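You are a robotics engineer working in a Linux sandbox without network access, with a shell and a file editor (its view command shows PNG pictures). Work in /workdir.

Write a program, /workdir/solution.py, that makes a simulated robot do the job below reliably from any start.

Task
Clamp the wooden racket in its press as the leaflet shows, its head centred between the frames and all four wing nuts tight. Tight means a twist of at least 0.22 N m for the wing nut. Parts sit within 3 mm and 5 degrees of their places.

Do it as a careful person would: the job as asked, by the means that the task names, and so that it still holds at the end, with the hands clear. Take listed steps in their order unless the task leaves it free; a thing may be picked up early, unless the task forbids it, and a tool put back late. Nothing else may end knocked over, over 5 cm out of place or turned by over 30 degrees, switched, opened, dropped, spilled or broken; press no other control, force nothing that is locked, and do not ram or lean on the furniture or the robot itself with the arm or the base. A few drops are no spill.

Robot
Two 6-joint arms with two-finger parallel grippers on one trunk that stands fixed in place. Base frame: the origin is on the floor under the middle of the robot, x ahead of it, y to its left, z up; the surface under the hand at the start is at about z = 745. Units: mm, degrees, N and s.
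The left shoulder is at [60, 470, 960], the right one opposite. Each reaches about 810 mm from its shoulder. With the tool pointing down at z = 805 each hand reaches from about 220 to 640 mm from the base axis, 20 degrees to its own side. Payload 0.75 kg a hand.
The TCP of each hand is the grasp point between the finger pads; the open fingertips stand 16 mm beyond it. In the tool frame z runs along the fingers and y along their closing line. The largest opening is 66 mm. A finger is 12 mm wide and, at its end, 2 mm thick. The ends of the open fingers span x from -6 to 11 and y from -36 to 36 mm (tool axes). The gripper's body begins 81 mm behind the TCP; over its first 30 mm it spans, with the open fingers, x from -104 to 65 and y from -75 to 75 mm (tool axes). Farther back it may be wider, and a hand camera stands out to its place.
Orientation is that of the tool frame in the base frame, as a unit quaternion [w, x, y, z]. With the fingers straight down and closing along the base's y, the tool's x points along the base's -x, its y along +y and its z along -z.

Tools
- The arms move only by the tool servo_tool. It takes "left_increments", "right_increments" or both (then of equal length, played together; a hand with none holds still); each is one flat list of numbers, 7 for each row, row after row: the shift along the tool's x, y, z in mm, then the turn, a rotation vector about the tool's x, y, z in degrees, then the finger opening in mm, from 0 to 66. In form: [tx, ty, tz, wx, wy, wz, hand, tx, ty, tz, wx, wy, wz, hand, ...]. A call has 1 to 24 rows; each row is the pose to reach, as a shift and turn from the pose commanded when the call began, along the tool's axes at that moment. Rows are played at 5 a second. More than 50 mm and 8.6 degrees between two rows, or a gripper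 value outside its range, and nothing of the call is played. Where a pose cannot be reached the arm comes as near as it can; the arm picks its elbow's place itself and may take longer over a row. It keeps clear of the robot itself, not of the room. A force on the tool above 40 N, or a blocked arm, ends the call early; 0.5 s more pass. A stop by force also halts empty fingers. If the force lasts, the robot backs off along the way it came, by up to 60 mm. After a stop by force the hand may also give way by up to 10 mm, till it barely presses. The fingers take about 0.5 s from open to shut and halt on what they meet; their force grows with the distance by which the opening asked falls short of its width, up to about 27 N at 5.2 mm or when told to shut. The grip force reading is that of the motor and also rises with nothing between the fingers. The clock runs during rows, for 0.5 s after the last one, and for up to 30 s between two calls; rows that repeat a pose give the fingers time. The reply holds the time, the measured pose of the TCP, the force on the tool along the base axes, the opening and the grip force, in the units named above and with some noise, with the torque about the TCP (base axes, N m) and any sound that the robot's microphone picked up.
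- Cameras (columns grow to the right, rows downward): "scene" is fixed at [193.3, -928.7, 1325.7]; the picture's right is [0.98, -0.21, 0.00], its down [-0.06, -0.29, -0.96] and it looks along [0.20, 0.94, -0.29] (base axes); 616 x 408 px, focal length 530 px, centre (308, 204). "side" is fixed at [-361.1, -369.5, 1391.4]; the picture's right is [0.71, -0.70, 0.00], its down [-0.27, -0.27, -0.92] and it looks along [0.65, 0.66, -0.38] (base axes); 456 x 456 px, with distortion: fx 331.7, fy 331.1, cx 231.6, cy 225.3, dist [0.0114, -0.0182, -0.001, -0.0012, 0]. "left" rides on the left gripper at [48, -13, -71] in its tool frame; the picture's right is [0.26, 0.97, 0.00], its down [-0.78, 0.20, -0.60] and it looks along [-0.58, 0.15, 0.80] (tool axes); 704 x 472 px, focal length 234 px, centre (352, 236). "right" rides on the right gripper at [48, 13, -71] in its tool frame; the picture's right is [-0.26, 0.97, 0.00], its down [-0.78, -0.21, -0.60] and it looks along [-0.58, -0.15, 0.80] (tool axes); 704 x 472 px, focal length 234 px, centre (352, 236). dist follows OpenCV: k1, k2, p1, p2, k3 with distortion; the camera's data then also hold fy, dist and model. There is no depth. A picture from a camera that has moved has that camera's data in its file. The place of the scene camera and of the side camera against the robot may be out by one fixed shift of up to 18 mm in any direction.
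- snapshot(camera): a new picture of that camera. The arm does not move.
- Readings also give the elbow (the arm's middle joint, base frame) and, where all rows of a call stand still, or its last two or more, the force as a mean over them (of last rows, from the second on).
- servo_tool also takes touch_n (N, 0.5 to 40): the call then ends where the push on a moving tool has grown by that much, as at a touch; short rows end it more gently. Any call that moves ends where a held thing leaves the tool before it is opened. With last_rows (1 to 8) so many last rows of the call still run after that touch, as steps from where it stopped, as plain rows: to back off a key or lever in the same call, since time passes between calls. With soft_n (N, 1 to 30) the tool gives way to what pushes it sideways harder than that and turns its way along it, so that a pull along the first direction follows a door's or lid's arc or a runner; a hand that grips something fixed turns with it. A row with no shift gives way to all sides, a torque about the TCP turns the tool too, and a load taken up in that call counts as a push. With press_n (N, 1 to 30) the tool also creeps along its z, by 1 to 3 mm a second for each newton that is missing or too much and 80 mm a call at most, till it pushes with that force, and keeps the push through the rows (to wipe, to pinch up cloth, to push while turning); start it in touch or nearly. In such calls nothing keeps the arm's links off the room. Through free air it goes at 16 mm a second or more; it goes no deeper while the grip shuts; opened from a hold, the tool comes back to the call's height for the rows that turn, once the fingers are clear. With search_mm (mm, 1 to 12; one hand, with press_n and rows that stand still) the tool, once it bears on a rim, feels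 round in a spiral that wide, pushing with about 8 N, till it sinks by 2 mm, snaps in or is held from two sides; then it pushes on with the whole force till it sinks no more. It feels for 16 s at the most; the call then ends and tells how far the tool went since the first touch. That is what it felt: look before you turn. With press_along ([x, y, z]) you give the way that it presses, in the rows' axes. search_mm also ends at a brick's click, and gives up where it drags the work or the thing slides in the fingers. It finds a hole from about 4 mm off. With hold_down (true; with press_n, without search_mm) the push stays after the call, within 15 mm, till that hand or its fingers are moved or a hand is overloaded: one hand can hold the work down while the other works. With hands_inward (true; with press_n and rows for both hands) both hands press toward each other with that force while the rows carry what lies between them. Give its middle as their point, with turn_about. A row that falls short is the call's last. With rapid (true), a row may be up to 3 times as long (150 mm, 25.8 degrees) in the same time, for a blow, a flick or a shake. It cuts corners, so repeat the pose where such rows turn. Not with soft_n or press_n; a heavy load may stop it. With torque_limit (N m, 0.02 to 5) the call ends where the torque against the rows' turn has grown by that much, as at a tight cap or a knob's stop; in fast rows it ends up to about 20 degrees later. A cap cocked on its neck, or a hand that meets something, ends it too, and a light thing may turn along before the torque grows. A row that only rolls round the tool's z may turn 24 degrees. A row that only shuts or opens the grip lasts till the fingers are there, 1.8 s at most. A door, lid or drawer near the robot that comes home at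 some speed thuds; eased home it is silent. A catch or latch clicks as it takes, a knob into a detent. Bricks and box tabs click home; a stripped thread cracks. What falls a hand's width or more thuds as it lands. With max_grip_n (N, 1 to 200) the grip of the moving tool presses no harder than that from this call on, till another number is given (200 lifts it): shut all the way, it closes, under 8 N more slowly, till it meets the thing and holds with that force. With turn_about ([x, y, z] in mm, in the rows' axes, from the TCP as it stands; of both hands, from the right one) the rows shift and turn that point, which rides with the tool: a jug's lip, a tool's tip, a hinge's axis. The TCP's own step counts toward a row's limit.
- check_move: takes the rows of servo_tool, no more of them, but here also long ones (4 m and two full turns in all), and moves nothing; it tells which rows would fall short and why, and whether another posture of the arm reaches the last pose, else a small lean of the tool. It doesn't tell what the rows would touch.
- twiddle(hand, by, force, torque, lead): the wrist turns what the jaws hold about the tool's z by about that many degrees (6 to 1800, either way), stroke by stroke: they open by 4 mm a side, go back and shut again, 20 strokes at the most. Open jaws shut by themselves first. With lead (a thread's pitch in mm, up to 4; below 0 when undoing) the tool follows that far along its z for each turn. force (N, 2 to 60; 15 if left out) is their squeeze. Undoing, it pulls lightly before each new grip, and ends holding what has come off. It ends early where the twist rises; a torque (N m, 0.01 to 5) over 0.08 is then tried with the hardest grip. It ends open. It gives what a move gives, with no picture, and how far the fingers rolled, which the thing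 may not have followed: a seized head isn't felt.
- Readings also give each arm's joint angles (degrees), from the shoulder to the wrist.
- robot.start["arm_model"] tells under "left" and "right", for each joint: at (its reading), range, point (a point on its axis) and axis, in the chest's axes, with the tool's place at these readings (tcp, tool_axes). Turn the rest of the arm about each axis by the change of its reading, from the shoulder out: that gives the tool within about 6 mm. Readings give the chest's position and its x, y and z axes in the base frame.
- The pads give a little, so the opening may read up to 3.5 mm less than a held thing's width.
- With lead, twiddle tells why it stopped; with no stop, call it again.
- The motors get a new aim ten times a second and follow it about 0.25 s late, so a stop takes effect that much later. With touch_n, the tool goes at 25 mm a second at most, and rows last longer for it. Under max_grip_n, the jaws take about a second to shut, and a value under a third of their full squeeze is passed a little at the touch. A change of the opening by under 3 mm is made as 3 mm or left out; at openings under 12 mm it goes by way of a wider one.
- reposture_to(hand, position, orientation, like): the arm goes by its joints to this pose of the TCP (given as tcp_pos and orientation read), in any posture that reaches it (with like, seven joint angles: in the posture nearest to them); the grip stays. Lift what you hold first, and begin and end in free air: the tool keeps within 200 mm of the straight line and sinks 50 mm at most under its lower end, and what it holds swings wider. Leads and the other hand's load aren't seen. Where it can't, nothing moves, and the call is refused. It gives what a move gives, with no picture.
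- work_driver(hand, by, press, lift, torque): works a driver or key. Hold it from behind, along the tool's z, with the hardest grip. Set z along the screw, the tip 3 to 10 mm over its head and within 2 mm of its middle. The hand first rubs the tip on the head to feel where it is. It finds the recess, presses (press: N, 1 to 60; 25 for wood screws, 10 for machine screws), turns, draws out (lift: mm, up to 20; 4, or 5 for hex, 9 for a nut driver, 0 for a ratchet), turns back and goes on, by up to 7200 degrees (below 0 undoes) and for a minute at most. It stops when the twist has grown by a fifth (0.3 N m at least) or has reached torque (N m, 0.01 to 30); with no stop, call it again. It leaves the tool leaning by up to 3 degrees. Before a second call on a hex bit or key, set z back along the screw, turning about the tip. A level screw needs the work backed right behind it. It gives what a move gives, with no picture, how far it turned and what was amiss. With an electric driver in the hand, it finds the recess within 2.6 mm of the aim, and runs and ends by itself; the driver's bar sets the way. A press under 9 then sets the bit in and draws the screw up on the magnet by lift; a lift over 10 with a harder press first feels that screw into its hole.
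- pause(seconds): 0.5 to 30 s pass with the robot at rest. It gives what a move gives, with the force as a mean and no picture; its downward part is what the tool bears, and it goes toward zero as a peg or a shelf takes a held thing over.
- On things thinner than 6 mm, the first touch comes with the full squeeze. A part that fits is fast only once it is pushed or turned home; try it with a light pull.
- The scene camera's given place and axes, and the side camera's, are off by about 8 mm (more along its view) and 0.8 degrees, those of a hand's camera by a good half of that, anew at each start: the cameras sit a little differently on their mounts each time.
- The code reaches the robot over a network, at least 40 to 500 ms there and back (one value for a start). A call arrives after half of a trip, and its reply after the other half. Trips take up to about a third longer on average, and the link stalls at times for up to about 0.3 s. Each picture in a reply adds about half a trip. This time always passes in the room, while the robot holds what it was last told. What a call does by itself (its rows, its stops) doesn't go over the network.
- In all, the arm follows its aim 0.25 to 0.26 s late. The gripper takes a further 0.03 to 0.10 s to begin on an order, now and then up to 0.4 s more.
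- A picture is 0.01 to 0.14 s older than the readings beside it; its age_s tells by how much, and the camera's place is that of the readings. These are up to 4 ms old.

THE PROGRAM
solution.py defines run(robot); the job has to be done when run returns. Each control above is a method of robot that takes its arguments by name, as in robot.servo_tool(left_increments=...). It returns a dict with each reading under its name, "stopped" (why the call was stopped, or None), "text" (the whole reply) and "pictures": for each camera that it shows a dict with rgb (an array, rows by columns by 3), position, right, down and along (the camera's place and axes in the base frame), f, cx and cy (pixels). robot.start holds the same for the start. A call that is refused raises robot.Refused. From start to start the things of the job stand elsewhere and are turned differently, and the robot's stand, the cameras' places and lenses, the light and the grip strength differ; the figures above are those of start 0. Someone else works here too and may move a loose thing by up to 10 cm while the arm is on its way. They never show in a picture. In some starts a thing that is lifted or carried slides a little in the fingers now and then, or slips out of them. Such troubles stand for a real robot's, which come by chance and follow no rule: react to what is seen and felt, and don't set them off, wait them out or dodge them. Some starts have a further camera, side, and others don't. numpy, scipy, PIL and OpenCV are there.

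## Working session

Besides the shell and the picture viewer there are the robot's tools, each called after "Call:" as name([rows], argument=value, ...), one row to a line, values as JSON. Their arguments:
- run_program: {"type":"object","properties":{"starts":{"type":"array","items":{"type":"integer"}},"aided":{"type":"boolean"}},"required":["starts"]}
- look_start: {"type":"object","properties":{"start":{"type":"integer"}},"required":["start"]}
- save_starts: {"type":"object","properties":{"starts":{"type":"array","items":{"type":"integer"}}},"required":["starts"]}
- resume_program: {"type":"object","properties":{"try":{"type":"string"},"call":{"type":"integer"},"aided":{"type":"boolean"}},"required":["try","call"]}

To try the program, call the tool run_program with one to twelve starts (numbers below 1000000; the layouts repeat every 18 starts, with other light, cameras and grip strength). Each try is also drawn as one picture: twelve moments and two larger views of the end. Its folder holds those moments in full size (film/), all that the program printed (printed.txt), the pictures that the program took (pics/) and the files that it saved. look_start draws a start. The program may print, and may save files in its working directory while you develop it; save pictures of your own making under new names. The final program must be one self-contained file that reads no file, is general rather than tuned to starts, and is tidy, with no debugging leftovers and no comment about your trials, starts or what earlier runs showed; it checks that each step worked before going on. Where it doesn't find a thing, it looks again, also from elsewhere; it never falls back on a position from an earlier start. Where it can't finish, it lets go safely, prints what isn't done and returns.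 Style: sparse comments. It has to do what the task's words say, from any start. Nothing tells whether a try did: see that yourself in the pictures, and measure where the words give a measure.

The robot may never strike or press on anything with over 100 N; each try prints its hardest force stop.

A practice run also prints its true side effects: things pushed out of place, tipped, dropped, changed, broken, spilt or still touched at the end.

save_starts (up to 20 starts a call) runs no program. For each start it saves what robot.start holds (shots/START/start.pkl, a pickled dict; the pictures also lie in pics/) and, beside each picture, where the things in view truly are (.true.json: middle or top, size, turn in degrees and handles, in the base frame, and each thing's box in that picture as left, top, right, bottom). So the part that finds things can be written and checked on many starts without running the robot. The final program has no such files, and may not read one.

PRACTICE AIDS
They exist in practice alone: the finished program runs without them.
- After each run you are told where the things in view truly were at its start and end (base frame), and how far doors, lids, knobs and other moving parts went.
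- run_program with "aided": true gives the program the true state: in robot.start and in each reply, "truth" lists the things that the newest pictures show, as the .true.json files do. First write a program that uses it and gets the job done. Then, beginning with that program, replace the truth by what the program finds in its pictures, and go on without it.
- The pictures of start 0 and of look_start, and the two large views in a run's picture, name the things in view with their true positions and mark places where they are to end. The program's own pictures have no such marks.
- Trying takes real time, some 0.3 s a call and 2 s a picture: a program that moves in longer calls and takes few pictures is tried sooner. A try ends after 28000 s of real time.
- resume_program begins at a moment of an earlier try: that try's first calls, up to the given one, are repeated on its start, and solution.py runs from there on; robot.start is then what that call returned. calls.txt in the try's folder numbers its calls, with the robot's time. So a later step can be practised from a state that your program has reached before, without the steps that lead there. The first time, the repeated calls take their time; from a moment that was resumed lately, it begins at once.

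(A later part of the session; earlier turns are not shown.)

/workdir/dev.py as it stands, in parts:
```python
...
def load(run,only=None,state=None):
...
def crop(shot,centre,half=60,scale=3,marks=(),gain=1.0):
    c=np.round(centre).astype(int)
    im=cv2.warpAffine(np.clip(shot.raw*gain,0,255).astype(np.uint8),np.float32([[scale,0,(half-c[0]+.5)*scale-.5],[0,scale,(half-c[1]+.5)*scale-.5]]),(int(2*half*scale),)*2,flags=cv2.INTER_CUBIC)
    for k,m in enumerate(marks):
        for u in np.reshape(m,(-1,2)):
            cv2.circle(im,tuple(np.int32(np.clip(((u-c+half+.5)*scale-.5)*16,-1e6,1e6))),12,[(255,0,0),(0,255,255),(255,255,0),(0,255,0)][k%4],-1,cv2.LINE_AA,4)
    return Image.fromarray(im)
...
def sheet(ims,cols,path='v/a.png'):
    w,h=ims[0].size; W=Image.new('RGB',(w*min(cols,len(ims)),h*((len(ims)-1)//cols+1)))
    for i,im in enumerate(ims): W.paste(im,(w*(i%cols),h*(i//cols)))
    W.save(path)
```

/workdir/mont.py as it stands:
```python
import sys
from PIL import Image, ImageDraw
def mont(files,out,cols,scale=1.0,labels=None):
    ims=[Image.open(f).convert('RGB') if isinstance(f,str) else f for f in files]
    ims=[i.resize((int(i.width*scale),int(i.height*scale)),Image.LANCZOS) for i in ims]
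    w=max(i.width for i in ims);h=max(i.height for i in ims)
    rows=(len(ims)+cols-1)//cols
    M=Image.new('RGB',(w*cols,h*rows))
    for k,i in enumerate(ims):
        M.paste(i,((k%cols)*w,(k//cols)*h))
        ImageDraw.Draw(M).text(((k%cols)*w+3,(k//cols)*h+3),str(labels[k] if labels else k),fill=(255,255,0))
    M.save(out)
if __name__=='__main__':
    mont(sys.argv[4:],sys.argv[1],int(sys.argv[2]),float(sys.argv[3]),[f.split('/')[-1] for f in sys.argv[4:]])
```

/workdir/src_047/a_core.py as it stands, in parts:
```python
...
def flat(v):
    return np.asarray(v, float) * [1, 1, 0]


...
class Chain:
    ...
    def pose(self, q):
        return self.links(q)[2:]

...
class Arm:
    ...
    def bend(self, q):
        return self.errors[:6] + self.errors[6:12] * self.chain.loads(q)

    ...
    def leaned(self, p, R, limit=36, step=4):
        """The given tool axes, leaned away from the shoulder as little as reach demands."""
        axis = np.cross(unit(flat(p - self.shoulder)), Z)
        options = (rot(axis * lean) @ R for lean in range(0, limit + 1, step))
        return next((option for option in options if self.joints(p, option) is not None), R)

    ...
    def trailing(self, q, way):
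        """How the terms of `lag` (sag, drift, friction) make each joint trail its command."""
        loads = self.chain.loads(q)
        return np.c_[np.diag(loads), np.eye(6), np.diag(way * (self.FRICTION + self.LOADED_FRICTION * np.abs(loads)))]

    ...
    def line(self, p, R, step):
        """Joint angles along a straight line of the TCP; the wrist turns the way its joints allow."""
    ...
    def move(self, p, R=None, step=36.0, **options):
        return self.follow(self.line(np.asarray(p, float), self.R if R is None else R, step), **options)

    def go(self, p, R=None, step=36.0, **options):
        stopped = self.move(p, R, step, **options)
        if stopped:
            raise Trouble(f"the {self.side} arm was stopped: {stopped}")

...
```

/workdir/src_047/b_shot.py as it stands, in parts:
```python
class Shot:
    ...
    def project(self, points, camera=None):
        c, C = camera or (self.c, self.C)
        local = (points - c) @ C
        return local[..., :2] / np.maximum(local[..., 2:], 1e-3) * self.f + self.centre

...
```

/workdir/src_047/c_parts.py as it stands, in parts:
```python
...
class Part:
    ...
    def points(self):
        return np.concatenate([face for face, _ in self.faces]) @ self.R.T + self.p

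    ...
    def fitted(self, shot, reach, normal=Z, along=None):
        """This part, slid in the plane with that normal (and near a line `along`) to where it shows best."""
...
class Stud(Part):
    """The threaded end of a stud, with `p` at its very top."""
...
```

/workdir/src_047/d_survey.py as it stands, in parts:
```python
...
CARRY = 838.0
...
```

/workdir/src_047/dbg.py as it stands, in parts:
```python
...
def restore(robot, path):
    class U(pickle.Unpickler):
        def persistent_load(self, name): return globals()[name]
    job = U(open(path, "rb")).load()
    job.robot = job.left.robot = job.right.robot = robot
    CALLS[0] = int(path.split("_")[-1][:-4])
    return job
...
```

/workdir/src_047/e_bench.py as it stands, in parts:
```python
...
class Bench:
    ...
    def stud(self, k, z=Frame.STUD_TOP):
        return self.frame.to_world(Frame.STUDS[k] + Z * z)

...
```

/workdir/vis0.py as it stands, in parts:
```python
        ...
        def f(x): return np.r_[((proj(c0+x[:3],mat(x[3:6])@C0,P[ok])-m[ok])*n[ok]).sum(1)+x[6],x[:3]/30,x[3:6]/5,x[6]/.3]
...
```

```bash
cd /workdir && cat > an52.py <<'E'
from dev import *
job=restore(None,'runs/047_start219/state_275.pkl')
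class R:
    class Refused(Exception): pass
    def servo_tool(self,**k):
        print(np.reshape(k['left_increments'],(-1,7))); raise self.Refused('x')
a=job.left; a.robot=R()
print(a.q,a.command,a.grip,a.p, a.reply['clock'])
try: a.go(a.p+30*Z)
except Trouble as t: print(t)
try: a.move(flat(a.p)+Z*CARRY,a.leaned(flat(a.p)+Z*CARRY,a.R))
except Trouble as t: print(t)
E
python3 an52.py; grep -E "^\[(25[0-9]|26[0-2])\]" runs/047_start219/dbg.txt | cut -c1-300; cat runs/047_start219/printed.txt
```

```text
[41.76 57.91 46.67  0.26 49.92 88.62] [41.84 59.01 47.57  0.65 49.   88.29] 48.0 [548.74  33.83 808.18] 477.3
[[ -0.35 -38.2  -53.45   4.43  -0.08   0.06  48.  ]
 [ -0.33 -41.41 -61.8    4.43  -0.07   0.07  48.  ]
 [ -0.31 -43.56 -67.37   4.43  -0.07   0.07  48.  ]
 [ -0.3  -44.63 -70.15   4.43  -0.06   0.08  48.  ]
 [ -0.3  -44.63 -70.15   4.43  -0.06   0.08  48.  ]]
a move was refused (x)
[[ -0.35 -38.17 -53.38   4.43  -0.08   0.06  48.  ]
 [ -0.33 -41.37 -61.68   4.43  -0.07   0.07  48.  ]
 [ -0.31 -43.5  -67.22   4.43  -0.07   0.07  48.  ]
 [ -0.31 -44.56 -69.98   4.43  -0.06   0.08  48.  ]
 [ -0.31 -44.56 -69.98   4.43  -0.06   0.08  48.  ]]
a move was refused (x)
[252] candidate Frame [596.   464.    -9.59] 0.53
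[252] candidate Frame [468.   152.    -1.59] 0.53
[252] track Frame [598.14 466.53  -9.63] [ 2.14  2.53 -0.04] 0.90
[252] track Frame [470.22 153.3   -1.58] [2.22 1.3  0.01] 0.94
[260] TROUBLE slip_on a move was refused (row 1 steps farther than a row can; nothing moved)
[262] TROUBLE slip_on a move was refused (row 1 steps farther than a row can; nothing moved)
Gave up, as a move was refused (row 1 steps farther than a row can; nothing moved). Not done: the spacers, the racket, the top frame, the washers, the wing nuts, tightening, sliding the press back, the last check.
The left hand is not parked: a move was refused (row 1 steps farther than a row can; nothing moved).
```

View /workdir/runs/047_start219/film.png

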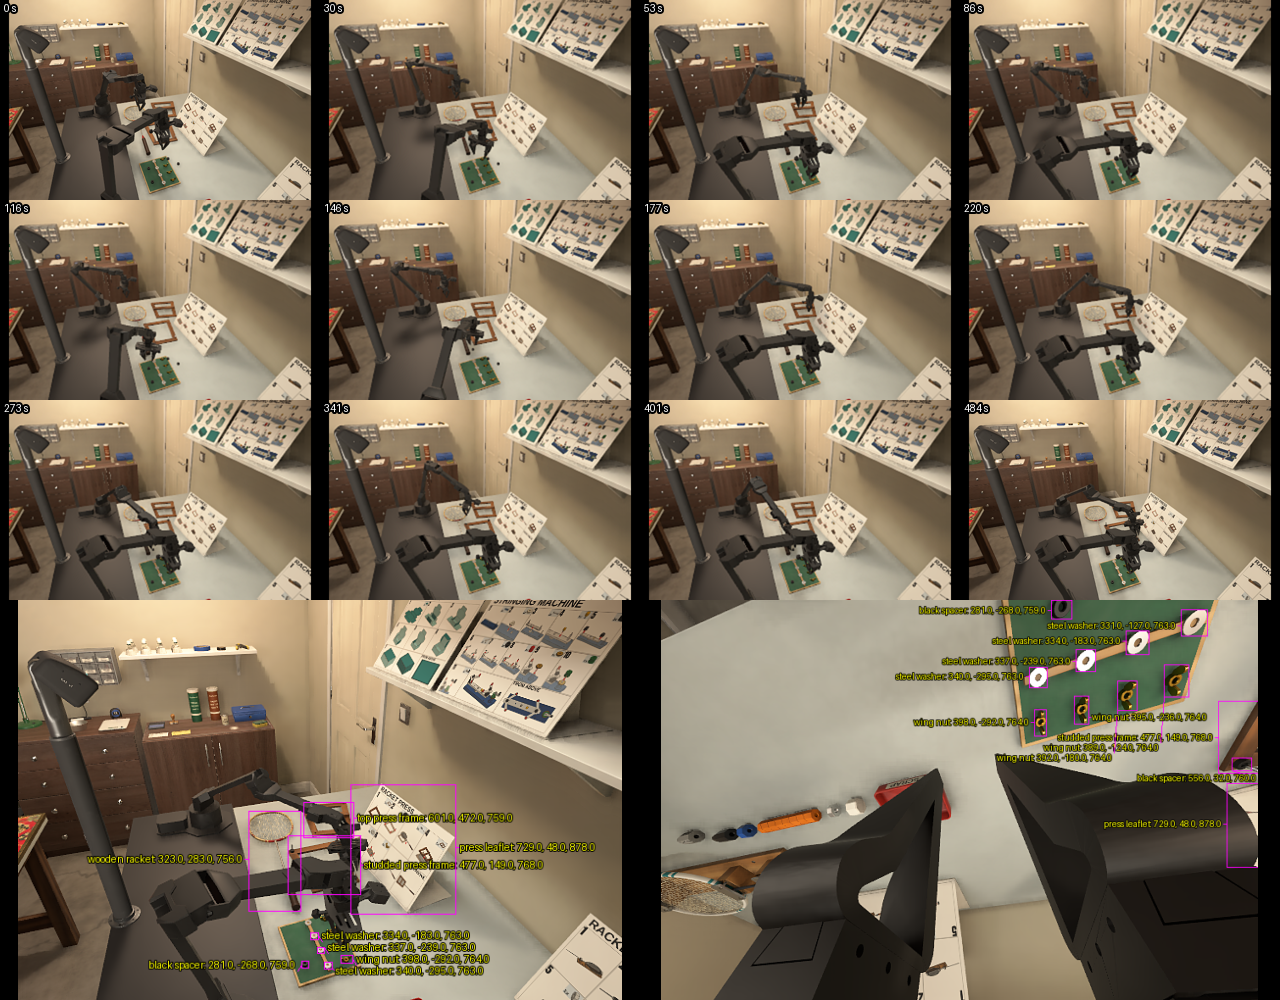

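```bash
cd /workdir && cat > an52.py <<'E'
from dev import *
job=restore(None,'runs/047_start219/state_275.pkl')
a=job.left
print(a.lag, a.errors); print(a.trailing(a.q,0)@a.lag, a.command-a.q, a.chain.pose(a.command)[0], a.told[0])
path=a.line(a.p+30*Z,a.R,36.)
print(np.array(path), a.q+a.bend(a.q))
log=pickle.load(open('runs/047_start219/log.pkl','rb'))
for e in log:
    if e['kind']=='call' and e['n']>=226 and e['side']=='left': print(e['n'],e['rows'],e['p'],'cmd-q',e['cmd']-e['q'],'F',e['reply'][e['side']+'_force'],e.get('surprise'))
E
python3 an52.py
```

```text
[ 0.   -0.12 -0.1  -0.29 -0.    0.   -0.03 -0.2  -0.08 -0.01 -0.09  0.02  1.21  1.05  0.77  0.76  0.78  0.62] [ 0.    3.54 -0.57  0.02  3.75  1.05  0.   -0.13 -0.27 -0.34 -0.18  0.    2.8   1.45 -2.08  0.18  0.05 -0.01  0.   -0.    3.85 -0.18 -0.68  0.  ]
[-0.03 -1.59 -0.53 -0.01 -0.09  0.02] [ 0.07  1.11  0.9   0.39 -0.92 -0.33] [549.12  29.91 796.06] [553.5  28.5 813.3]
[[41.76 58.95 44.36  0.28 55.02 89.68]
 [41.75 58.3  43.89  0.28 56.14 89.68]
 [41.75 57.89 43.52  0.28 56.92 89.68]
 [41.75 57.7  43.32  0.28 57.31 89.68]] [41.76 59.9  44.83  0.28 53.6  89.68]
227 6 [537.62  38.76 821.76] cmd-q [ 0.18 -1.08  0.43 -0.1  -1.    0.21] F [-2.1, 2.6, 0.8] [ 0.02 -0.64  0.63  0.07 -0.79  0.09]
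228 6 [538.38  37.65 814.95] cmd-q [ 0.19 -0.52 -0.1   0.07 -0.33  0.02] F [1.7, -0.3, 6.7] [ 0.01 -0.06  0.13  0.02 -0.07  0.  ]
229 9 [539.78  36.21 813.8 ] cmd-q [ 0.14  0.34 -0.29  0.21 -0.19 -0.17] F [-1.3, 2.2, 8.4] None
231 5 [539.42  36.2  825.39] cmd-q [-0.11 -2.59 -0.5  -0.12  0.19 -0.02] F [3.3, -4.0, -1.7] [ 0.02 -0.1   0.37 -0.17  0.16  0.04]
232 5 [520.83  21.97 842.92] cmd-q [ 0.12 -2.43 -0.92  0.14 -0.08  0.12] F [2.4, -1.7, -2.5] [-0.06  0.06 -0.06  0.32 -0.14  0.  ]
234 6 [567.98  74.   841.35] cmd-q [-0.07 -0.49 -1.09 -0.1   0.15  0.21] F [-5.2, 4.6, 0.8] [ 0.08 -0.04 -0.23 -0.16  0.11  0.28]
236 6 [541.23  36.59 827.71] cmd-q [ 0.27 -0.33 -0.91 -0.1   0.28  0.31] F [-0.7, 1.2, 2.1] [ 0.09  0.15 -0.07  0.05  0.57  0.15]
237 8 [537.43  37.83 812.73] cmd-q [ 0.04 -0.22 -1.15  0.24  0.37 -0.16] F [-3.3, 3.1, 1.6] [-0.14  0.27 -0.96  0.    0.62  0.  ]
238 5 [539.1   36.02 821.43] cmd-q [-0.22 -2.49 -0.69  0.13 -0.01 -0.09] F [5.3, -4.2, -2.7] [-0.07  0.1   0.12  0.07 -0.12 -0.07]
239 6 [539.03  37.31 813.43] cmd-q [-0.13 -0.74 -0.03  0.09 -0.46  0.02] F [-1.4, 0.8, 2.2] [ 0.02 -0.21  0.2   0.02 -0.29  0.  ]
240 8 [539.42  37.05 806.02] cmd-q [-0.12 -0.42 -0.22  0.02 -0.33  0.12] F [-0.2, 0.1, 6.6] None
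242 9 [540.83  35.91 790.41] cmd-q [-0.16 -0.01 -0.28  0.19 -0.05 -0.07] F [-2.1, 2.8, 6.9] None
244 2 [539.02  37.84 782.54] cmd-q [-0.13 -0.62 -0.43  0.1  -0.03  0.08] F [-2.2, 1.2, 0.3] None
245 5 [538.55  37.01 839.2 ] cmd-q [-0.09 -2.6  -1.14 -0.26  0.28  0.38] F [1.0, -0.5, -2.8] None
246 5 [523.03  20.21 837.86] cmd-q [ 0.17 -2.4  -0.54  0.15  0.23 -0.03] F [5.3, -6.1, -1.6] [ 0.01  0.   -0.31  0.28  0.43 -0.2 ]
248 6 [569.15  71.31 836.76] cmd-q [-0.2  -0.63 -0.65  0.12  0.01 -0.13] F [-3.1, 2.2, -0.1] [-0.04 -0.11  0.16  0.01 -0.04 -0.09]
250 4 [569.07  71.19 858.53] cmd-q [-0.17 -2.71 -0.75 -0.16  0.05  0.03] F [1.2, -0.5, -2.6] None
251 11 [415.87 188.98 969.37] cmd-q [ 0.24 -1.76 -0.12 -0.07  0.05  0.18] F [3.1, -1.4, 0.2] [ 0.09  0.11  0.1   0.02 -0.02  0.06]
253 17 [542.77  40.08 837.05] cmd-q [ 0.22 -0.63 -0.79  0.06  0.1  -0.03] F [-5.7, 4.7, 0.0] None
254 5 [540.06  39.25 823.53] cmd-q [-0.   -0.93 -0.2   0.11 -0.41 -0.12] F [-6.6, 4.7, -0.4] [-0.16 -0.39  0.02  0.   -0.2   0.  ]
255 5 [541.28  39.68 828.67] cmd-q [-0.14 -2.31 -0.93 -0.25 -0.09  0.21] F [2.8, -1.3, -1.4] [0.06 0.3  0.   0.   0.14 0.  ]
256 7 [541.03  40.65 814.87] cmd-q [ 0.17 -0.69 -0.33 -0.2  -0.51 -0.05] F [-3.2, 2.7, 0.9] [ 0.04 -0.11 -0.1  -0.15 -0.28  0.  ]
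257 5 [543.01  39.03 824.2 ] cmd-q [ 0.15 -2.34 -0.87 -0.13  0.21  0.01] F [4.2, -3.9, -1.9] [ 0.02  0.21 -0.05 -0.04  0.19  0.  ]
258 6 [542.21  40.24 816.1 ] cmd-q [ 0.14 -0.51 -0.65  0.07  0.07 -0.16] F [-2.7, 3.2, 1.5] [ 0.01  0.07 -0.41  0.    0.33  0.  ]
259 16 [548.74  33.83 808.18] cmd-q [ 0.07  1.11  0.9   0.39 -0.92 -0.33] F [-9.4, 8.4, 20.1] None
```

```bash
cd /workdir && sed 's/  */ /g;s/\[ /[/g;s/ \]/]/g' runs/047_start237/dbg.txt | awk '/CHECKPOINT 11/{f=1} f' | grep -vE "stud |track|candidate|loose|washer \[.*\] 0\.[0-9]+$" | cut -c1-170 | head -150
```

```text
[1062] CHECKPOINT 11 slip_on clock 1929.50 cpu 71.18
[1067] close washer [332.43 -303.14 763.5] [-1.26 0.55 0.] 0.00 0.77 grip right 90.00 0
[1071] shut [-0.36 -0.61 0.16] 20.90
[1073] held washer 20.90 [0.63 0.36 0.28 0.35 0.13] [0.75 0.02 0.44]
[1073] restage washer [324.75 -134.78 764.7] 0.00 0.00
[1081] staged [0.59 1.38 -1.2] 0.00 0.75
[1086] close washer [323.5 -132.41 763.5] [-1.84 0.98 0.] 0.00 0.69 grip left 285.00 27
[1094] shut [-1.45 -2.05 0.67] 20.40
[1096] held washer 20.40 [0.51 0.26 0.19 0.21 0.22] [0.32 0.13 0.14]
[1101] held washer 20.40 [0.55 0.33 0.22 0.18 0.21] [0.29 -0.12 0.16]
[1101] sighted [-1.12 -8.23 -4.6] 2.78
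[1107] onto washer 3 (0 0) [-0.53 0.12 3.29] [2.14 1.92 -2.42]
[1112] held washer 20.40 [0.5 0.31 0.3 0.17 0.21] [0.38 -0.65 0.29]
[1112] sighted [-1.17 -8.46 -4.34] 2.53
[1122] onto washer 3 (0 0) [0.04 0.04 2.71] [1.63 0.54 -4.02]
[1124] held washer 20.40 [0.37 0.12 0.41 0.14 0.28] [-1.64 -0.97 -0.63]
[1170] TROUBLE slip_on a washer is not on its stud
[1185] scan win[389 -244 764]/0:0.56 win[383 -132 764]/0:0.53 win[392 -300 764]/0:0.50 win[386 -188 764]/0:0.50
[1193] scan win[389 -244 764]/0:0.56 win[383 -132 764]/0:0.53 win[392 -300 764]/0:0.50 win[386 -188 764]/0:0.50
[1197] scan win[389 -244 764]/0:0.56 win[383 -132 764]/0:0.53 win[392 -300 764]/0:0.50 win[386 -188 764]/0:0.50 was[395 149 777]/0:0.54
[1199] close washer [392.92 148.72 777.2] [-1.93 0.1 0.] 0.00 0.47 grip left 315.00 0
[1205] alight 0 2.65 1.60 1.00
[1210] alight 0 -0.20 -1.80 1.80
[1211] alight 1.20 0.90 -1.30 1.80
[1212] alight 2.40 1.32 -0.80 1.80
[1213] shut [-1.02 0.9 -0.15] 0.00
[1216] TROUBLE slip_on the washer is not in the fingers
[1231] scan win[386 -188 764]/0:0.51 win[391 -300 764]/0:0.51 win[388 -244 764]/0:0.49 win[384 -133 764]/0:0.44
[1239] scan win[386 -188 764]/0:0.51 win[391 -300 764]/0:0.51 win[388 -244 764]/0:0.49 win[384 -133 764]/0:0.44 was[395 147 777]/0:0.48
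[1241] close washer [393.11 147.65 777.2] [-1.86 0.23 0.] 0.00 0.49 grip left 345.00 0
[1243] close washer [393.18 149.28 777.2] [0.06 1.63 0.] 0.00 0.43 grip left 285.00 0
[1247] alight 0 -0.81 0.20 0.90
[1248] alight 1.20 0.37 0.30 0.90
[1249] alight 2.40 -0.82 -0.60 0.90
[1250] shut [-1.04 1.06 -3.69] 20.40
[1252] held washer 20.40 [0.5 0.29 0.27 0.3 0.22] [2.24 -0.31 1.26]
[1256] held washer 20.40 [0.3 0.33 0.28 0.33 0.22] [-2.69 0.17 -1.38]
[1256] TROUBLE slip_on the washer has turned in the fingers
[1278] scan win[388 -244 764]/0:0.53 win[391 -300 764]/0:0.52 win[383 -132 764]/0:0.49 win[386 -188 764]/0:0.49
[1286] scan win[388 -244 764]/0:0.53 win[391 -300 764]/0:0.52 win[383 -132 764]/0:0.49 win[386 -188 764]/0:0.49
[1290] scan win[388 -244 764]/0:0.53 win[391 -300 764]/0:0.52 win[383 -132 764]/0:0.49 win[386 -188 764]/0:0.49
[1294] scan win[388 -244 764]/0:0.53 win[391 -300 764]/0:0.52 win[383 -132 764]/0:0.49 win[386 -188 764]/0:0.49
[1299] scan win[391 -300 764]/0:0.52 win[388 -246 764]/0:0.48 win[385 -190 764]/0:0.47 win[383 -134 764]/0:0.34
[1303] scan win[391 -300 764]/0:0.52 win[383 -131 764]/0:0.49 win[386 -187 764]/0:0.49 win[387 -243 764]/0:0.40
[1307] scan win[391 -300 764]/0:0.52 win[383 -131 764]/0:0.49 win[386 -187 764]/0:0.49 win[387 -243 764]/0:0.40
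[1311] scan win[388 -245 764]/0:0.54 win[385 -188 764]/0:0.53 win[383 -132 764]/0:0.52 win[391 -301 764]/0:0.48
[1316] scan win[388 -245 764]/0:0.54 win[385 -188 764]/0:0.53 win[383 -132 764]/0:0.52 win[391 -301 764]/0:0.48
[1321] scan win[388 -245 764]/0:0.54 win[385 -188 764]/0:0.53 win[383 -132 764]/0:0.52 win[391 -301 764]/0:0.48 was[668 196 746]/0:0.47
[1324] close washer [653.78 188.79 746.5] [-13.97 -7.52 0.] 0.00 0.16 grip left 330.00 36
[1324] TROUBLE slip_on the washer is no longer there
[1340] scan win[386 -188 764]/0:0.54 win[391 -300 764]/0:0.50 win[388 -244 764]/0:0.49 win[383 -132 764]/0:0.49
[1348] scan win[386 -188 764]/0:0.54 win[391 -300 764]/0:0.50 win[388 -244 764]/0:0.49 win[383 -132 764]/0:0.49
[1352] scan win[386 -188 764]/0:0.54 win[391 -300 764]/0:0.50 win[388 -244 764]/0:0.49 win[383 -132 764]/0:0.49
[1356] scan win[386 -188 764]/0:0.54 win[391 -300 764]/0:0.50 win[388 -244 764]/0:0.49 win[383 -132 764]/0:0.49
[1361] scan win[386 -188 764]/0:0.54 win[391 -300 764]/0:0.50 win[388 -244 764]/0:0.49 win[382 -138 760]/115:0.35
[1365] scan win[391 -300 764]/0:0.56 win[388 -244 764]/0:0.52 win[385 -188 764]/0:0.49 win[382 -133 764]/0:0.38
[1369] scan win[391 -300 764]/0:0.56 win[388 -244 764]/0:0.52 win[385 -188 764]/0:0.49 win[383 -132 764]/0:0.60 was[399 152 777]/0:0.50
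[1372] close washer [392.61 150.13 777.2] [-5.92 -1.61 0.] 0.00 0.52 grip left 315.00 0
[1380] alight 0 0.66 1.90 0.10
[1381] shut [2.12 -2.71 0.45] 0.00
[1384] TROUBLE slip_on the washer is not in the fingers
[1399] scan win[391 -300 764]/0:0.51 win[386 -188 764]/0:0.50 win[389 -244 764]/0:0.49 win[382 -133 764]/0:0.41
[1407] scan win[391 -300 764]/0:0.51 win[386 -188 764]/0:0.50 win[389 -244 764]/0:0.49 win[382 -133 764]/0:0.41 was[394 149 777]/0:0.47
[1409] close washer [392.65 149.24 777.2] [-1.65 0.07 0.] 0.00 0.49 grip left 345.00 0
[1411] close washer [393.09 150.82 777.2] [0.44 1.58 0.] 0.00 0.44 grip left 285.00 0
[1415] alight 0 1.97 -0.30 1.10
[1416] alight 1.20 -0.43 0.10 1.10
[1417] alight 2.40 0.69 0.10 1.10
[1418] shut [0.58 -0.36 -1.68] 0.00
[1421] TROUBLE slip_on the washer is not in the fingers
[1436] scan win[389 -244 764]/0:0.52 win[383 -132 764]/0:0.51 win[391 -300 764]/0:0.51 win[386 -188 764]/0:0.49
[1444] scan win[389 -244 764]/0:0.52 win[383 -132 764]/0:0.51 win[391 -300 764]/0:0.51 win[386 -188 764]/0:0.49
[1448] scan win[389 -244 764]/0:0.52 win[383 -132 764]/0:0.51 win[391 -300 764]/0:0.51 win[386 -188 764]/0:0.49 was[395 149 777]/0:0.55
[1451] close washer [394.28 147.05 777.2] [-0.26 -2.28 0.] 0.00 0.55 grip left 90 0
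[1455] alight 0 0.44 -0.30 1.60
[1456] alight 1.20 -0.07 -0.30 1.60
[1457] alight 2.40 -1.19 -0.70 1.60
[1458] shut [-0.81 -0.3 -3.6] 20.40
[1461] restage washer [275. 0. 751.5] 0.00 0.00
[1469] staged [0.99 0.28 -5.] 0.00 0.36
[1471] close washer [275.38 -0.08 746.5] [-0.61 -0.37 0.] 0.00 0.40 grip left 300.00 0
[1475] alight 0 0.50 -0.70 1.70
[1476] alight 1.20 0.68 -0.40 1.70
[1477] alight 2.40 1.38 0.10 1.70
[1478] shut [0.72 -0.49 -1.26] 0.00
[1481] TROUBLE slip_on the washer is not in the fingers
[1497] scan win[386 -188 764]/0:0.52 win[391 -300 764]/0:0.51 win[388 -244 764]/0:0.51 win[383 -132 764]/0:0.47 was[279 0 746]/0:0.52
[1504] scan win[391 -300 764]/0:0.51 win[388 -244 764]/0:0.51 win[383 -132 764]/0:0.56 win[386 -189 764]/0:0.51 was[279 0 746]/0:0.67
[1508] close washer [275.7 0.67 746.5] [-2.87 0.84 0.] 0.00 0.44 grip left 270.00 0
[1512] alight 0 -0.56 -0.80 1.50
[1513] alight 1.20 -1.79 -0.50 1.50
[1514] alight 2.40 -0.57 -0.50 1.50
[1515] shut [0.42 -0.47 -3.09] 20.40
[1516] TEXT servo_tool stopped in row 3 (left hand): the held thing left the tool; the commanded pose is now the measured one
[1516] TROUBLE slip_on the left arm was stopped: stopped in row 3 (left hand): the held thing left the tool; the commanded pose is now the measured one
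[1518] CHECKPOINT fail clock 2940.00 cpu 213.77
[1535] together [0.58 0.9 0.8] [-0.33 0.87 -4.17 0.48 -0.84 -1.64] (442 113 197)
[1535] REL [463.74 280.96 -0.17] racket [-0.29 -1.41 0.04] top [-0.95 -2.94 -0.02]
[1542] clasp top frame [0.66 -0.41 0.56] 25.40 [-0.12 0.24 -0.]
[1543] slide [-8.09 -8.7 -0.6]
[1544] slide [-4.71 -5.49 -0.72]
[1545] slide [-4.01 -4.54 -0.71]
[1546] slide [-3.94 -4.32 -0.72]
[1553] together [0.61 0.97 0.7] [0.1 1.11 -2.82 0. -1.03 -1.07] (454 118 190)
[1553] REL [477.8 149.64 0.35] racket [-0.38 -0.79 -0.09] top [-1.3 -2.38 -0.07]
[1558] clasp top frame [0.61 0.71 0.93] 25.40 [-0.19 0.9 -0.01]
[1559] slide [-1.45 -0.4 -0.75]
[1560] slide [-1.26 -0.69 -0.64]
[1561] slide [-1.18 -0.59 -0.52]
[1562] slide [-1.41 -0.63 -0.41]
[1569] together [0.59 0.97 0.67] [0.09 0.83 -2.87 0.04 -0.72 -0.87] (446 117 184)
[1569] REL [476.18 149.79 0.1] racket [-0.08 -0.49 -0.05] top [-1.07 -1.74 -0.14]
```

```bash
cd /workdir && cat src/c_parts.py
```

```text
def circle(radius, z, count=20):
    return np.array([radius * heading(a) + z * Z for a in np.arange(count) * 360 / count])


def prism(cap, through):
    """Faces of a prism, each with its outward normal."""
    centre, other = cap.mean(0) + through / 2, cap + through
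    faces = [cap, other] + [np.array([cap[i - 1], cap[i], other[i], other[i - 1]]) for i in range(len(cap))]
    normals = [unit(np.cross(f[1] - f[0], f[2] - f[1])) for f in faces]
    return [(f, n * np.sign(n @ (f.mean(0) - centre))) for f, n in zip(faces, normals)]


def compare(rgb, clear, likeness, drawings, by_edges=0.5):
    """How well each drawing of a part fits at every shift, by its colour and by its edges."""
    logs = np.log(rgb + 10)
    like = likeness(rgb + 4).astype(np.float32)
    slope = cv2.Scharr(logs, -1, 1, 0) + 1j * cv2.Scharr(logs, -1, 0, 1)
    grain = (slope ** 2).sum(-1) / ((np.abs(slope) ** 2).sum(-1) + 10)

    def spread(image, weights):
        return cv2.matchTemplate(np.float32(image * clear), np.float32(weights), cv2.TM_CCORR)

    def mean(weights, total=None):
        total = spread(like, weights) if total is None else total
        return total / np.maximum(spread(1, weights), 0.5 * weights.sum() + 1e-3)

    for shade, own, around in drawings:
        slope = cv2.Scharr(shade, -1, 1, 0) + 1j * cv2.Scharr(shade, -1, 0, 1)
        line = slope ** 2
        edges = mean(np.abs(line), spread(grain.real, line.real) + spread(grain.imag, line.imag))
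        yield (1 - by_edges) * (mean(own) - mean(around)) + by_edges * edges


def summit(scores):
    """The highest score and its place, to a fraction of a cell."""
    i, j = np.unravel_index(scores[1:-1, 1:-1].argmax(), np.subtract(scores.shape, 2))
    near = scores[i:i + 3, j:j + 3]
    shifts = [np.clip(0.5 * (a - c) / min(a - 2 * b + c, -1e-6), -1, 1) for a, b, c in (near[1], near[:, 1])]
    return near[1, 1], np.array([j + 1, i + 1]) + shifts


class Part:
    """A fitting. `p` is the middle of its height on its axis, the third column of `R` that axis."""
    shiny = True
    score = 0.0
    pad_x = PAD_X
    by_edges_held = 0.5
    slips = [(pivot, 0) for pivot in (0, -20, 20, -40, 40, 65)]
    lying = 90

    def __init__(self, p, R=np.eye(3)):
        self.p, self.R = np.asarray(p, float), R

    @property
    def tilt(self):
        return np.degrees(np.arccos(np.clip(self.R[2, 2], -1, 1)))

    def points(self):
        return np.concatenate([face for face, _ in self.faces]) @ self.R.T + self.p

    def depth(self):
        """How far it reaches below its middle."""
        return self.p[2] - self.points()[:, 2].min()

    def pinch(self):
        """The point to take it by, its width there, how far the fingertips pass it, and the camera's headings."""
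        if self.tilt < 10:
            return self.p, self.width, 3.5 + (self.height < 5), np.arange(0, 360, 15.0)
        return self.p + self.R[:, 2] * self.height / 4, self.width, 3.5, bearing(self.R[:, 2]) + np.array([0, 180])

    def draw(self, shot, corner, size):
        """Its shading in a window of a picture, where its own colour shows, and its surroundings."""
        fine = 3
        canvas = np.zeros((size * fine, size * fine, 3), np.float32)
        shown = []
        for index, (face, normal) in enumerate(self.faces):
            face, normal = face @ self.R.T + self.p, self.R @ normal
            if normal @ (shot.c - face[0]) > 0:
                shown.append((norm(face.mean(0) - shot.c), index, face, normal))
        for _, index, face, normal in sorted(shown, key=lambda entry: -entry[0]):
            top = normal[2] > 0.4
            layers = [(face, (1 if top or not self.shiny else 0.6, top or not self.shiny, 1))]
            if index < 2:
                layers.append((face.mean(0) + (face - face.mean(0)) * self.bore / self.width, (0.5, 0, 1)))
            for outline, colour in layers:
                uv = (shot.project(outline) - corner + 0.5) * fine - 0.5
                cv2.fillConvexPoly(canvas, np.int32(np.round(uv * 16)), [float(v) for v in colour], shift=4)
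        band = int(2.5 * fine * shot.f / norm(self.p - shot.c)) * 2 + 3
        widened = cv2.dilate(canvas[..., 2], cv2.getStructuringElement(cv2.MORPH_ELLIPSE, (band, band)))
        canvas[..., 2] = widened - canvas[..., 2]
        return cv2.split(cv2.resize(canvas, (size, size), interpolation=cv2.INTER_AREA))

    def fitted(self, shot, reach, normal=Z, along=None):
        """This part, slid in the plane with that normal (and near a line `along`) to where it shows best."""
        middle = shot.project(self.p)
        scale = shot.f / max((self.p - shot.c) @ shot.C[:, 2], 20)
        half = int(np.abs(shot.project(self.points()) - middle).max() + 3 * scale + 3)
        slack = int(reach * scale) + 2
        if half > 110 or (middle < 0).any() or (middle > shot.size).any():
            return type(self)(self.p, self.R)
        corner = np.round(middle) - half
        window = np.dstack(np.meshgrid(*[np.arange(-slack, 2 * half + slack + 1.0)] * 2)) + corner
        scores, = compare(shot.sample(shot.rgb, window), shot.sees(window), self.likeness,
                          [self.draw(shot, corner, 2 * half + 1)], 0.5 if along is None else self.by_edges_held)
        if along is not None:
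            across = unit(shot.project(self.p + along) - middle) @ [[0, 1], [-1, 0]]
            aside = np.dstack(np.meshgrid(*[np.arange(-slack, slack + 1.0)] * 2)) @ across / scale
            scores = scores - np.maximum(np.abs(aside) - 1.2, 0)
        score, at = summit(scores)
        ray = shot.C @ np.r_[(middle + at - slack - shot.centre) / shot.f, 1]
        part = type(self)(shot.c + ray * ((self.p - shot.c) @ normal) / (ray @ normal), self.R)
        hidden = (1 - shot.sees(shot.project(part.points())).mean()) * (shot.opening > 26)
        grey_on_grey = self.p[2] < TABLE + 3
        part.score = float(score) - 0.3 * hidden + 0.12 * grey_on_grey
        return part

    def sighted(self, shots):
        """Where the lines of sight cross, trusting their bearings most; None if they don't."""
        rows, sides = [Z / 3], [self.p[2] / 3]
        fits = [self.fitted(shot, 8) for shot in shots]
        for shot, seen in zip(shots, fits):
            dbg(self.name, seen.p - self.p, seen.score)  #dbg
            if seen.score < 0.6 * self.sure:
                return None
            across = unit(np.cross(Z, seen.p - shot.c))
            trust = 1.2 * max(seen.score / max(fit.score for fit in fits), 0.7) ** 3
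            for row in (4 * across, trust * np.cross(unit(seen.p - shot.c), across)):
                rows.append(row)
                sides.append(row @ seen.p)
        p, (misfit,), *_ = np.linalg.lstsq(rows, sides, rcond=None)
        dbg("sighted", p - self.p, misfit)  #dbg
        return p if misfit < 4 else None

    @classmethod
    def glimpses(cls, shot, count=8):
        """Places where a picture shows something like this part."""
        cell = 1.25
        middle = shot.ground(shot.centre - [0, 90], TABLE)
        grid = np.dstack([*np.meshgrid(*[np.arange(-200, 201) * cell] * 2), np.full((401, 401), 14.0)]) + middle
        uv = shot.project(grid)
        radius = norm(np.dstack(np.meshgrid(*[np.arange(-14, 15) * cell] * 2)))
        disc = np.float32(ramp(radius, cls.blob + 0.7, cls.blob - 0.7))
        around = np.float32((radius > cls.span / 2 * 0.9 + 1) & (radius < cls.span / 2 + 5))
        scores, = compare(shot.sample(shot.rgb, uv), shot.sees(uv), cls.likeness, [(disc, disc, around)])
        grid, places = grid[14:-14, 14:-14], []
        while len(places) < count and scores.max() > 0.15:
            places.append(grid[np.unravel_index(scores.argmax(), scores.shape)])
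            scores[norm(grid - places[-1]) < cls.span * 0.7] = 0
        return places


class Spacer(Part):
    name, width, span, height, bore, blob, sure, shiny = "spacer", 18.0, 18.0, 9.5, 8.0, 9.5, 0.47, False
    faces = prism(circle(9, -4.75), 9.5 * Z)
    seldom_tipped, slips = 0.09, [(0, 0)]
    attitudes = [np.eye(3)] + [rot(Z * yaw) @ rot(Y * tilt)
                               for tilt, last in ((42, 360), (90, 180)) for yaw in range(0, last, 30)]

    @staticmethod
    def likeness(rgb):
        return ramp(rgb.max(-1), 125, 65) * ramp(redness(rgb), -0.22, -0.12) * ramp(warmth(rgb), 0.5, 0.3)


class Washer(Part):
    """In the fingers it mirrors the dark gripper, so there its edges tell more than its colour."""
    name, width, span, height, bore, blob, sure = "washer", 22.0, 22.0, 3.0, 7.8, 11.0, 0.44
    faces = prism(circle(11, -1.5), 3 * Z)
    seldom_tipped, by_edges_held, slips = 0.15, 0.75, Part.slips[:5]
    attitudes = [np.eye(3)] + [rot(Z * yaw) @ rot(Y * 28) for yaw in range(0, 360, 45)]

    @staticmethod
    def likeness(rgb):
        grey = ramp(redness(rgb), -0.22, -0.12) * ramp(warmth(rgb), 0.35, 0.2) * ramp(rgb.max(-1), 12, 24)
        return grey * (0.7 + 0.3 * ramp(np.abs(rgb[..., 1] - 165), 30, 60))


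class Nut(Part):
    """Its wings lie along its x axis. It stands, lies level on its hub, or lies tipped onto its wings."""
    name, width, span, height, bore, blob, sure, pad_x = "wing nut", 14.0, 36.0, 20.0, 7.4, 9.0, 0.28, 0.5
    seldom_tipped, lying = 0.03, 115
    slips = Part.slips + [(0, spin) for spin in (-7, 7, -14, 14)]
    WING = np.array([[6, -7.5], [12, -5], [17, 1], [18, 6], [15.5, 10], [11, 9], [7.5, 3], [6, -1]])
    faces = prism(circle(7, -10), 9 * Z)
    for sign in (1, -1):
        faces = faces + prism(np.insert(WING * [sign, 1], 1, -1.8, 1), 3.6 * Y)
    attitudes = [rot(Z * yaw) @ rot(X * tilt)
                 for tilt, last in ((0, 180), (90, 360), (115, 360)) for yaw in range(0, last, 20)]

    def pinch(self):
        """Upright it is taken by the hub, lying by the tips of its wings."""
        if self.tilt < 10:
            return self.p - 5.5 * Z, self.width, 2.3, bearing(self.R[:, 0]) + np.array([0, 180])
        return self.p + 5.5 * self.R[:, 2], self.span, 7.0, bearing(self.R[:, 2]) + np.array([0, 180])

    def turned(self, shot, reach):
        """This upright nut with its wings as a picture shows them."""
        best = self
        for turns in (range(0, 180, 15), (-8, 0, 8), (-4, 0, 4)):
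            fits = [Nut(best.p, rot(Z * turn) @ best.R).fitted(shot, reach) for turn in turns]
            best = max(fits, key=lambda nut: nut.score)
        return best

    @staticmethod
    def likeness(rgb):
        return ramp(np.log(rgb[..., 1] / rgb[..., 2]), 0.55, 0.85) * ramp(redness(rgb), 0.02, 0.14)


class Stud(Part):
    """The threaded end of a stud, with `p` at its very top."""
    name, width, bore, sure, shiny = "stud", 5.2, 0.0, 0.4, False
    faces = prism(circle(2.7, -0.6, 12), -14.4 * Z)

    @staticmethod
    def likeness(rgb):
        glint = ramp(rgb.min(-1) - np.clip(np.percentile(rgb.min(-1), 75), 165, 195), 12, 28)
        return ramp(warmth(rgb), 0.55, 0.3) * (ramp(rgb.max(-1), 185, 130) + glint)
```

```bash
cd /workdir && sed 's/  */ /g;s/\[ /[/g;s/ \]/]/g' runs/047_start237/dbg.txt | awk '/CHECKPOINT 11/{f=1} /^\[1185/{f=0} f' | tail -n +8 | cut -c1-170; cat > an52.py <<'E'
from dev import *
run='047_start237/'
ns=[1099,1101,1106,1110,1112,1121,1124,1128]
log=pickle.load(open('runs/'+run+'log.pkl','rb'))
ns=[e['n'] for e in log if e['kind']=='shot' and 1097<=e['n']<=1136]
print(ns)
job,sh=load(run,only=ns,state='runs/'+run+'state_1062.pkl')
st=job.bench.stud(3); print(st)
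sheet([crop(sh[n],sh[n].project(st),55,3,marks=[sh[n].project(st)]) for n in ns],4)
E
python3 an52.py
```

```text
[1094] shut [-1.45 -2.05 0.67] 20.40
[1096] held washer 20.40 [0.51 0.26 0.19 0.21 0.22] [0.32 0.13 0.14]
[1101] held washer 20.40 [0.55 0.33 0.22 0.18 0.21] [0.29 -0.12 0.16]
[1101] stud [-4.27 -4.56 0.] 0.65
[1101] stud [-0.33 -2.62 0.] 0.39
[1101] sighted [-1.12 -8.23 -4.6] 2.78
[1107] onto washer 3 (0 0) [-0.53 0.12 3.29] [2.14 1.92 -2.42]
[1112] held washer 20.40 [0.5 0.31 0.3 0.17 0.21] [0.38 -0.65 0.29]
[1112] stud [-4.06 -4.85 0.] 0.65
[1112] stud [-0.25 -2.69 0.] 0.43
[1112] sighted [-1.17 -8.46 -4.34] 2.53
[1122] onto washer 3 (0 0) [0.04 0.04 2.71] [1.63 0.54 -4.02]
[1124] held washer 20.40 [0.37 0.12 0.41 0.14 0.28] [-1.64 -0.97 -0.63]
[1130] washer [3.71 1.08 0.] 0.22
[1133] candidate TopFrame [464. 276. -0.28] 0.46
[1133] track TopFrame [462.52 277.6 -0.31] [-1.48 1.6 -0.03] 0.58
[1160] washer [5.22 -8.05 0.] 0.24
[1163] candidate TopFrame [460. 276. -0.31] 0.44
[1163] track TopFrame [462.32 277.35 -0.52] [2.32 1.35 -0.21] 0.59
[1167] washer [6.12 -6.62 0.] 0.19
[1170] candidate TopFrame [460. 276. -0.52] 0.44
[1170] track TopFrame [462.5 277.43 -0.56] [2.5 1.43 -0.04] 0.57
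[1170] TROUBLE slip_on a washer is not on its stud
[1174] washer [5.72 -7.28 0.] 0.16
[1178] candidate Board [328. -220. 2.79] 0.73
[1178] track Board [328.79 -218.55 2.78] [0.79 1.45 -0.02] 1.00
[1099, 1101, 1107, 1110, 1112, 1122, 1124, 1128, 1130, 1133]
[384.3  163.55 791.  ]
```

View /workdir/v/a.png

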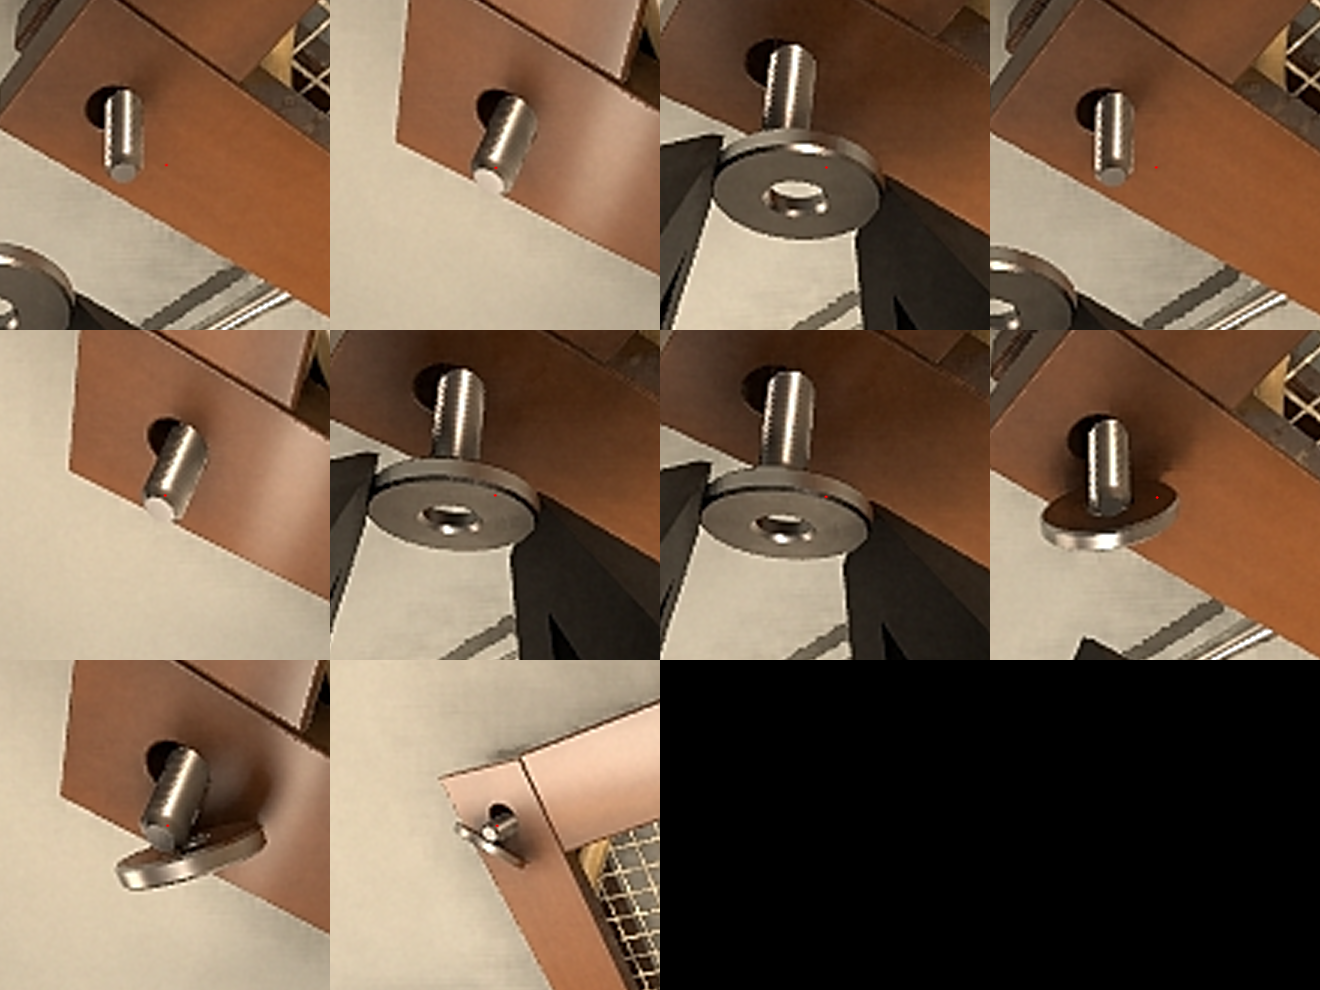

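```bash
cd /workdir && grep -n "^DROP\|^SEARCH\|^STACK\|^SEAT\|DROP =\|DROP,\|STUD_TOP =\|STUD_TOP," src/*.py | head; cat an50.py; cat > an52.py <<'E'
from dev import *
run='047_start237/'
ns=[1099,1101,1107,1110,1112,1122]
job,sh=load(run,only=ns,state='runs/'+run+'state_1062.pkl')
st=job.bench.stud(3); print(st)
top=st+[-1.12,-8.23,-4.6]
ims=[]
for n in ns:
    s=sh[n]; f=Stud(st).fitted(s,8); print(n,s.c,s.c-st,f.p-st,f.score)
    ims.append(crop(s,s.project(st),40,5,marks=[s.project(Stud(f.p).points()),s.project(Stud(top).points()),s.project(top-15.5*Z)]))
sheet(ims,3)
E
python3 an52.py
```

```text
src/b_shot.py:302:    STUD_TOP = 46.0
src/d_survey.py:5:DROP = 9.0
src/d_survey.py:6:STACK = 30.7
src/d_survey.py:7:SEAT = STACK + Washer.height
src/d_survey.py:11:SEARCH = ([(0, 0)], [(0, 0), (-1.3, 0)], [(0, 1.4), (1.4, 0)], [(0, 0), (0, -1.4)],
import glob,re,numpy as np
rows=[]
num=lambda s:[float(v) for v in s.split()]
for f in sorted(glob.glob('runs/04[156]_*/dbg.txt')+glob.glob('runs/038_*/dbg.txt')):
    last=None;k=0;prev=None
    for l in open(f):
        m=re.match(r'\[(\d+)\] sighted \[([^\]]*)\] (\S+)',l)
        if m: last=num(m[2])+[float(m[3])]
        m=re.match(r'\[(\d+)\] onto (spacer|washer|wing nut) (\d) (.*?) \[([^\]]*)\] \[([^\]]*)\]',l)
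        if m:
            key=(m[2],m[3]); k=k+1 if key==prev else 0; prev=key
            rows.append((f,m[2],int(m[3]),k,*last,*num(m[5]),*num(m[6])))
import pickle; pickle.dump(rows,open('/tmp/onto.pkl','wb'))
for kind in ('spacer','washer','wing nut'):
    R=np.array([r[2:] for r in rows if r[1]==kind])
    first=R[R[:,1]==0]
    ok=(first[:,11]<-3.6)&(np.hypot(first[:,9],first[:,10])<2.4)
    print(kind,len(first),'first ok',ok.mean().round(2),'tries',len(R)/len(first),'dz pct',np.percentile(first[:,4],[2,10,50,90,98]).round(1))
    for lo,hi in ((-9,-3),(-3,-2),(-2,-1),(-1,0),(0,1),(1,9)):
        s=(R[:,4]>=lo)&(R[:,4]<hi); f=(first[:,4]>=lo)&(first[:,4]<hi)
        z=R[s,11]
        if s.any(): print('   dz',lo,hi,'n',s.sum(),'first ok',ok[f].mean().round(2) if f.any() else None,'sunk(ok)',np.percentile(z[z<-3.6],[10,50,90]).round(1) if (z<-3.6).any() else None,'others',np.sort(z[z>=-3.6]).round(1)[:25])
[384.3  163.55 791.  ]
1099 [328.81 219.57 876.29] [-55.49  56.03  85.29] [-4.27 -4.56  0.  ] 0.6541380882263184
1101 [394.63 241.01 875.24] [10.33 77.46 84.24] [-0.33 -2.62  0.  ] 0.3863900303840637
1107 [353.29 218.36 839.82] [-31.01  54.82  48.82] [-4.45 -2.04  0.  ] 0.4384976625442505
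1110 [331.32 220.75 873.75] [-52.98  57.2   82.75] [-4.06 -4.85  0.  ] 0.6537866592407227
1112 [396.51 242.1  875.53] [12.21 78.55 84.53] [-0.25 -2.69  0.  ] 0.4263603687286377
1122 [351.87 218.1  839.46] [-32.44  54.55  48.46] [-4.81 -1.45  0.  ] 0.4630281627178192
```

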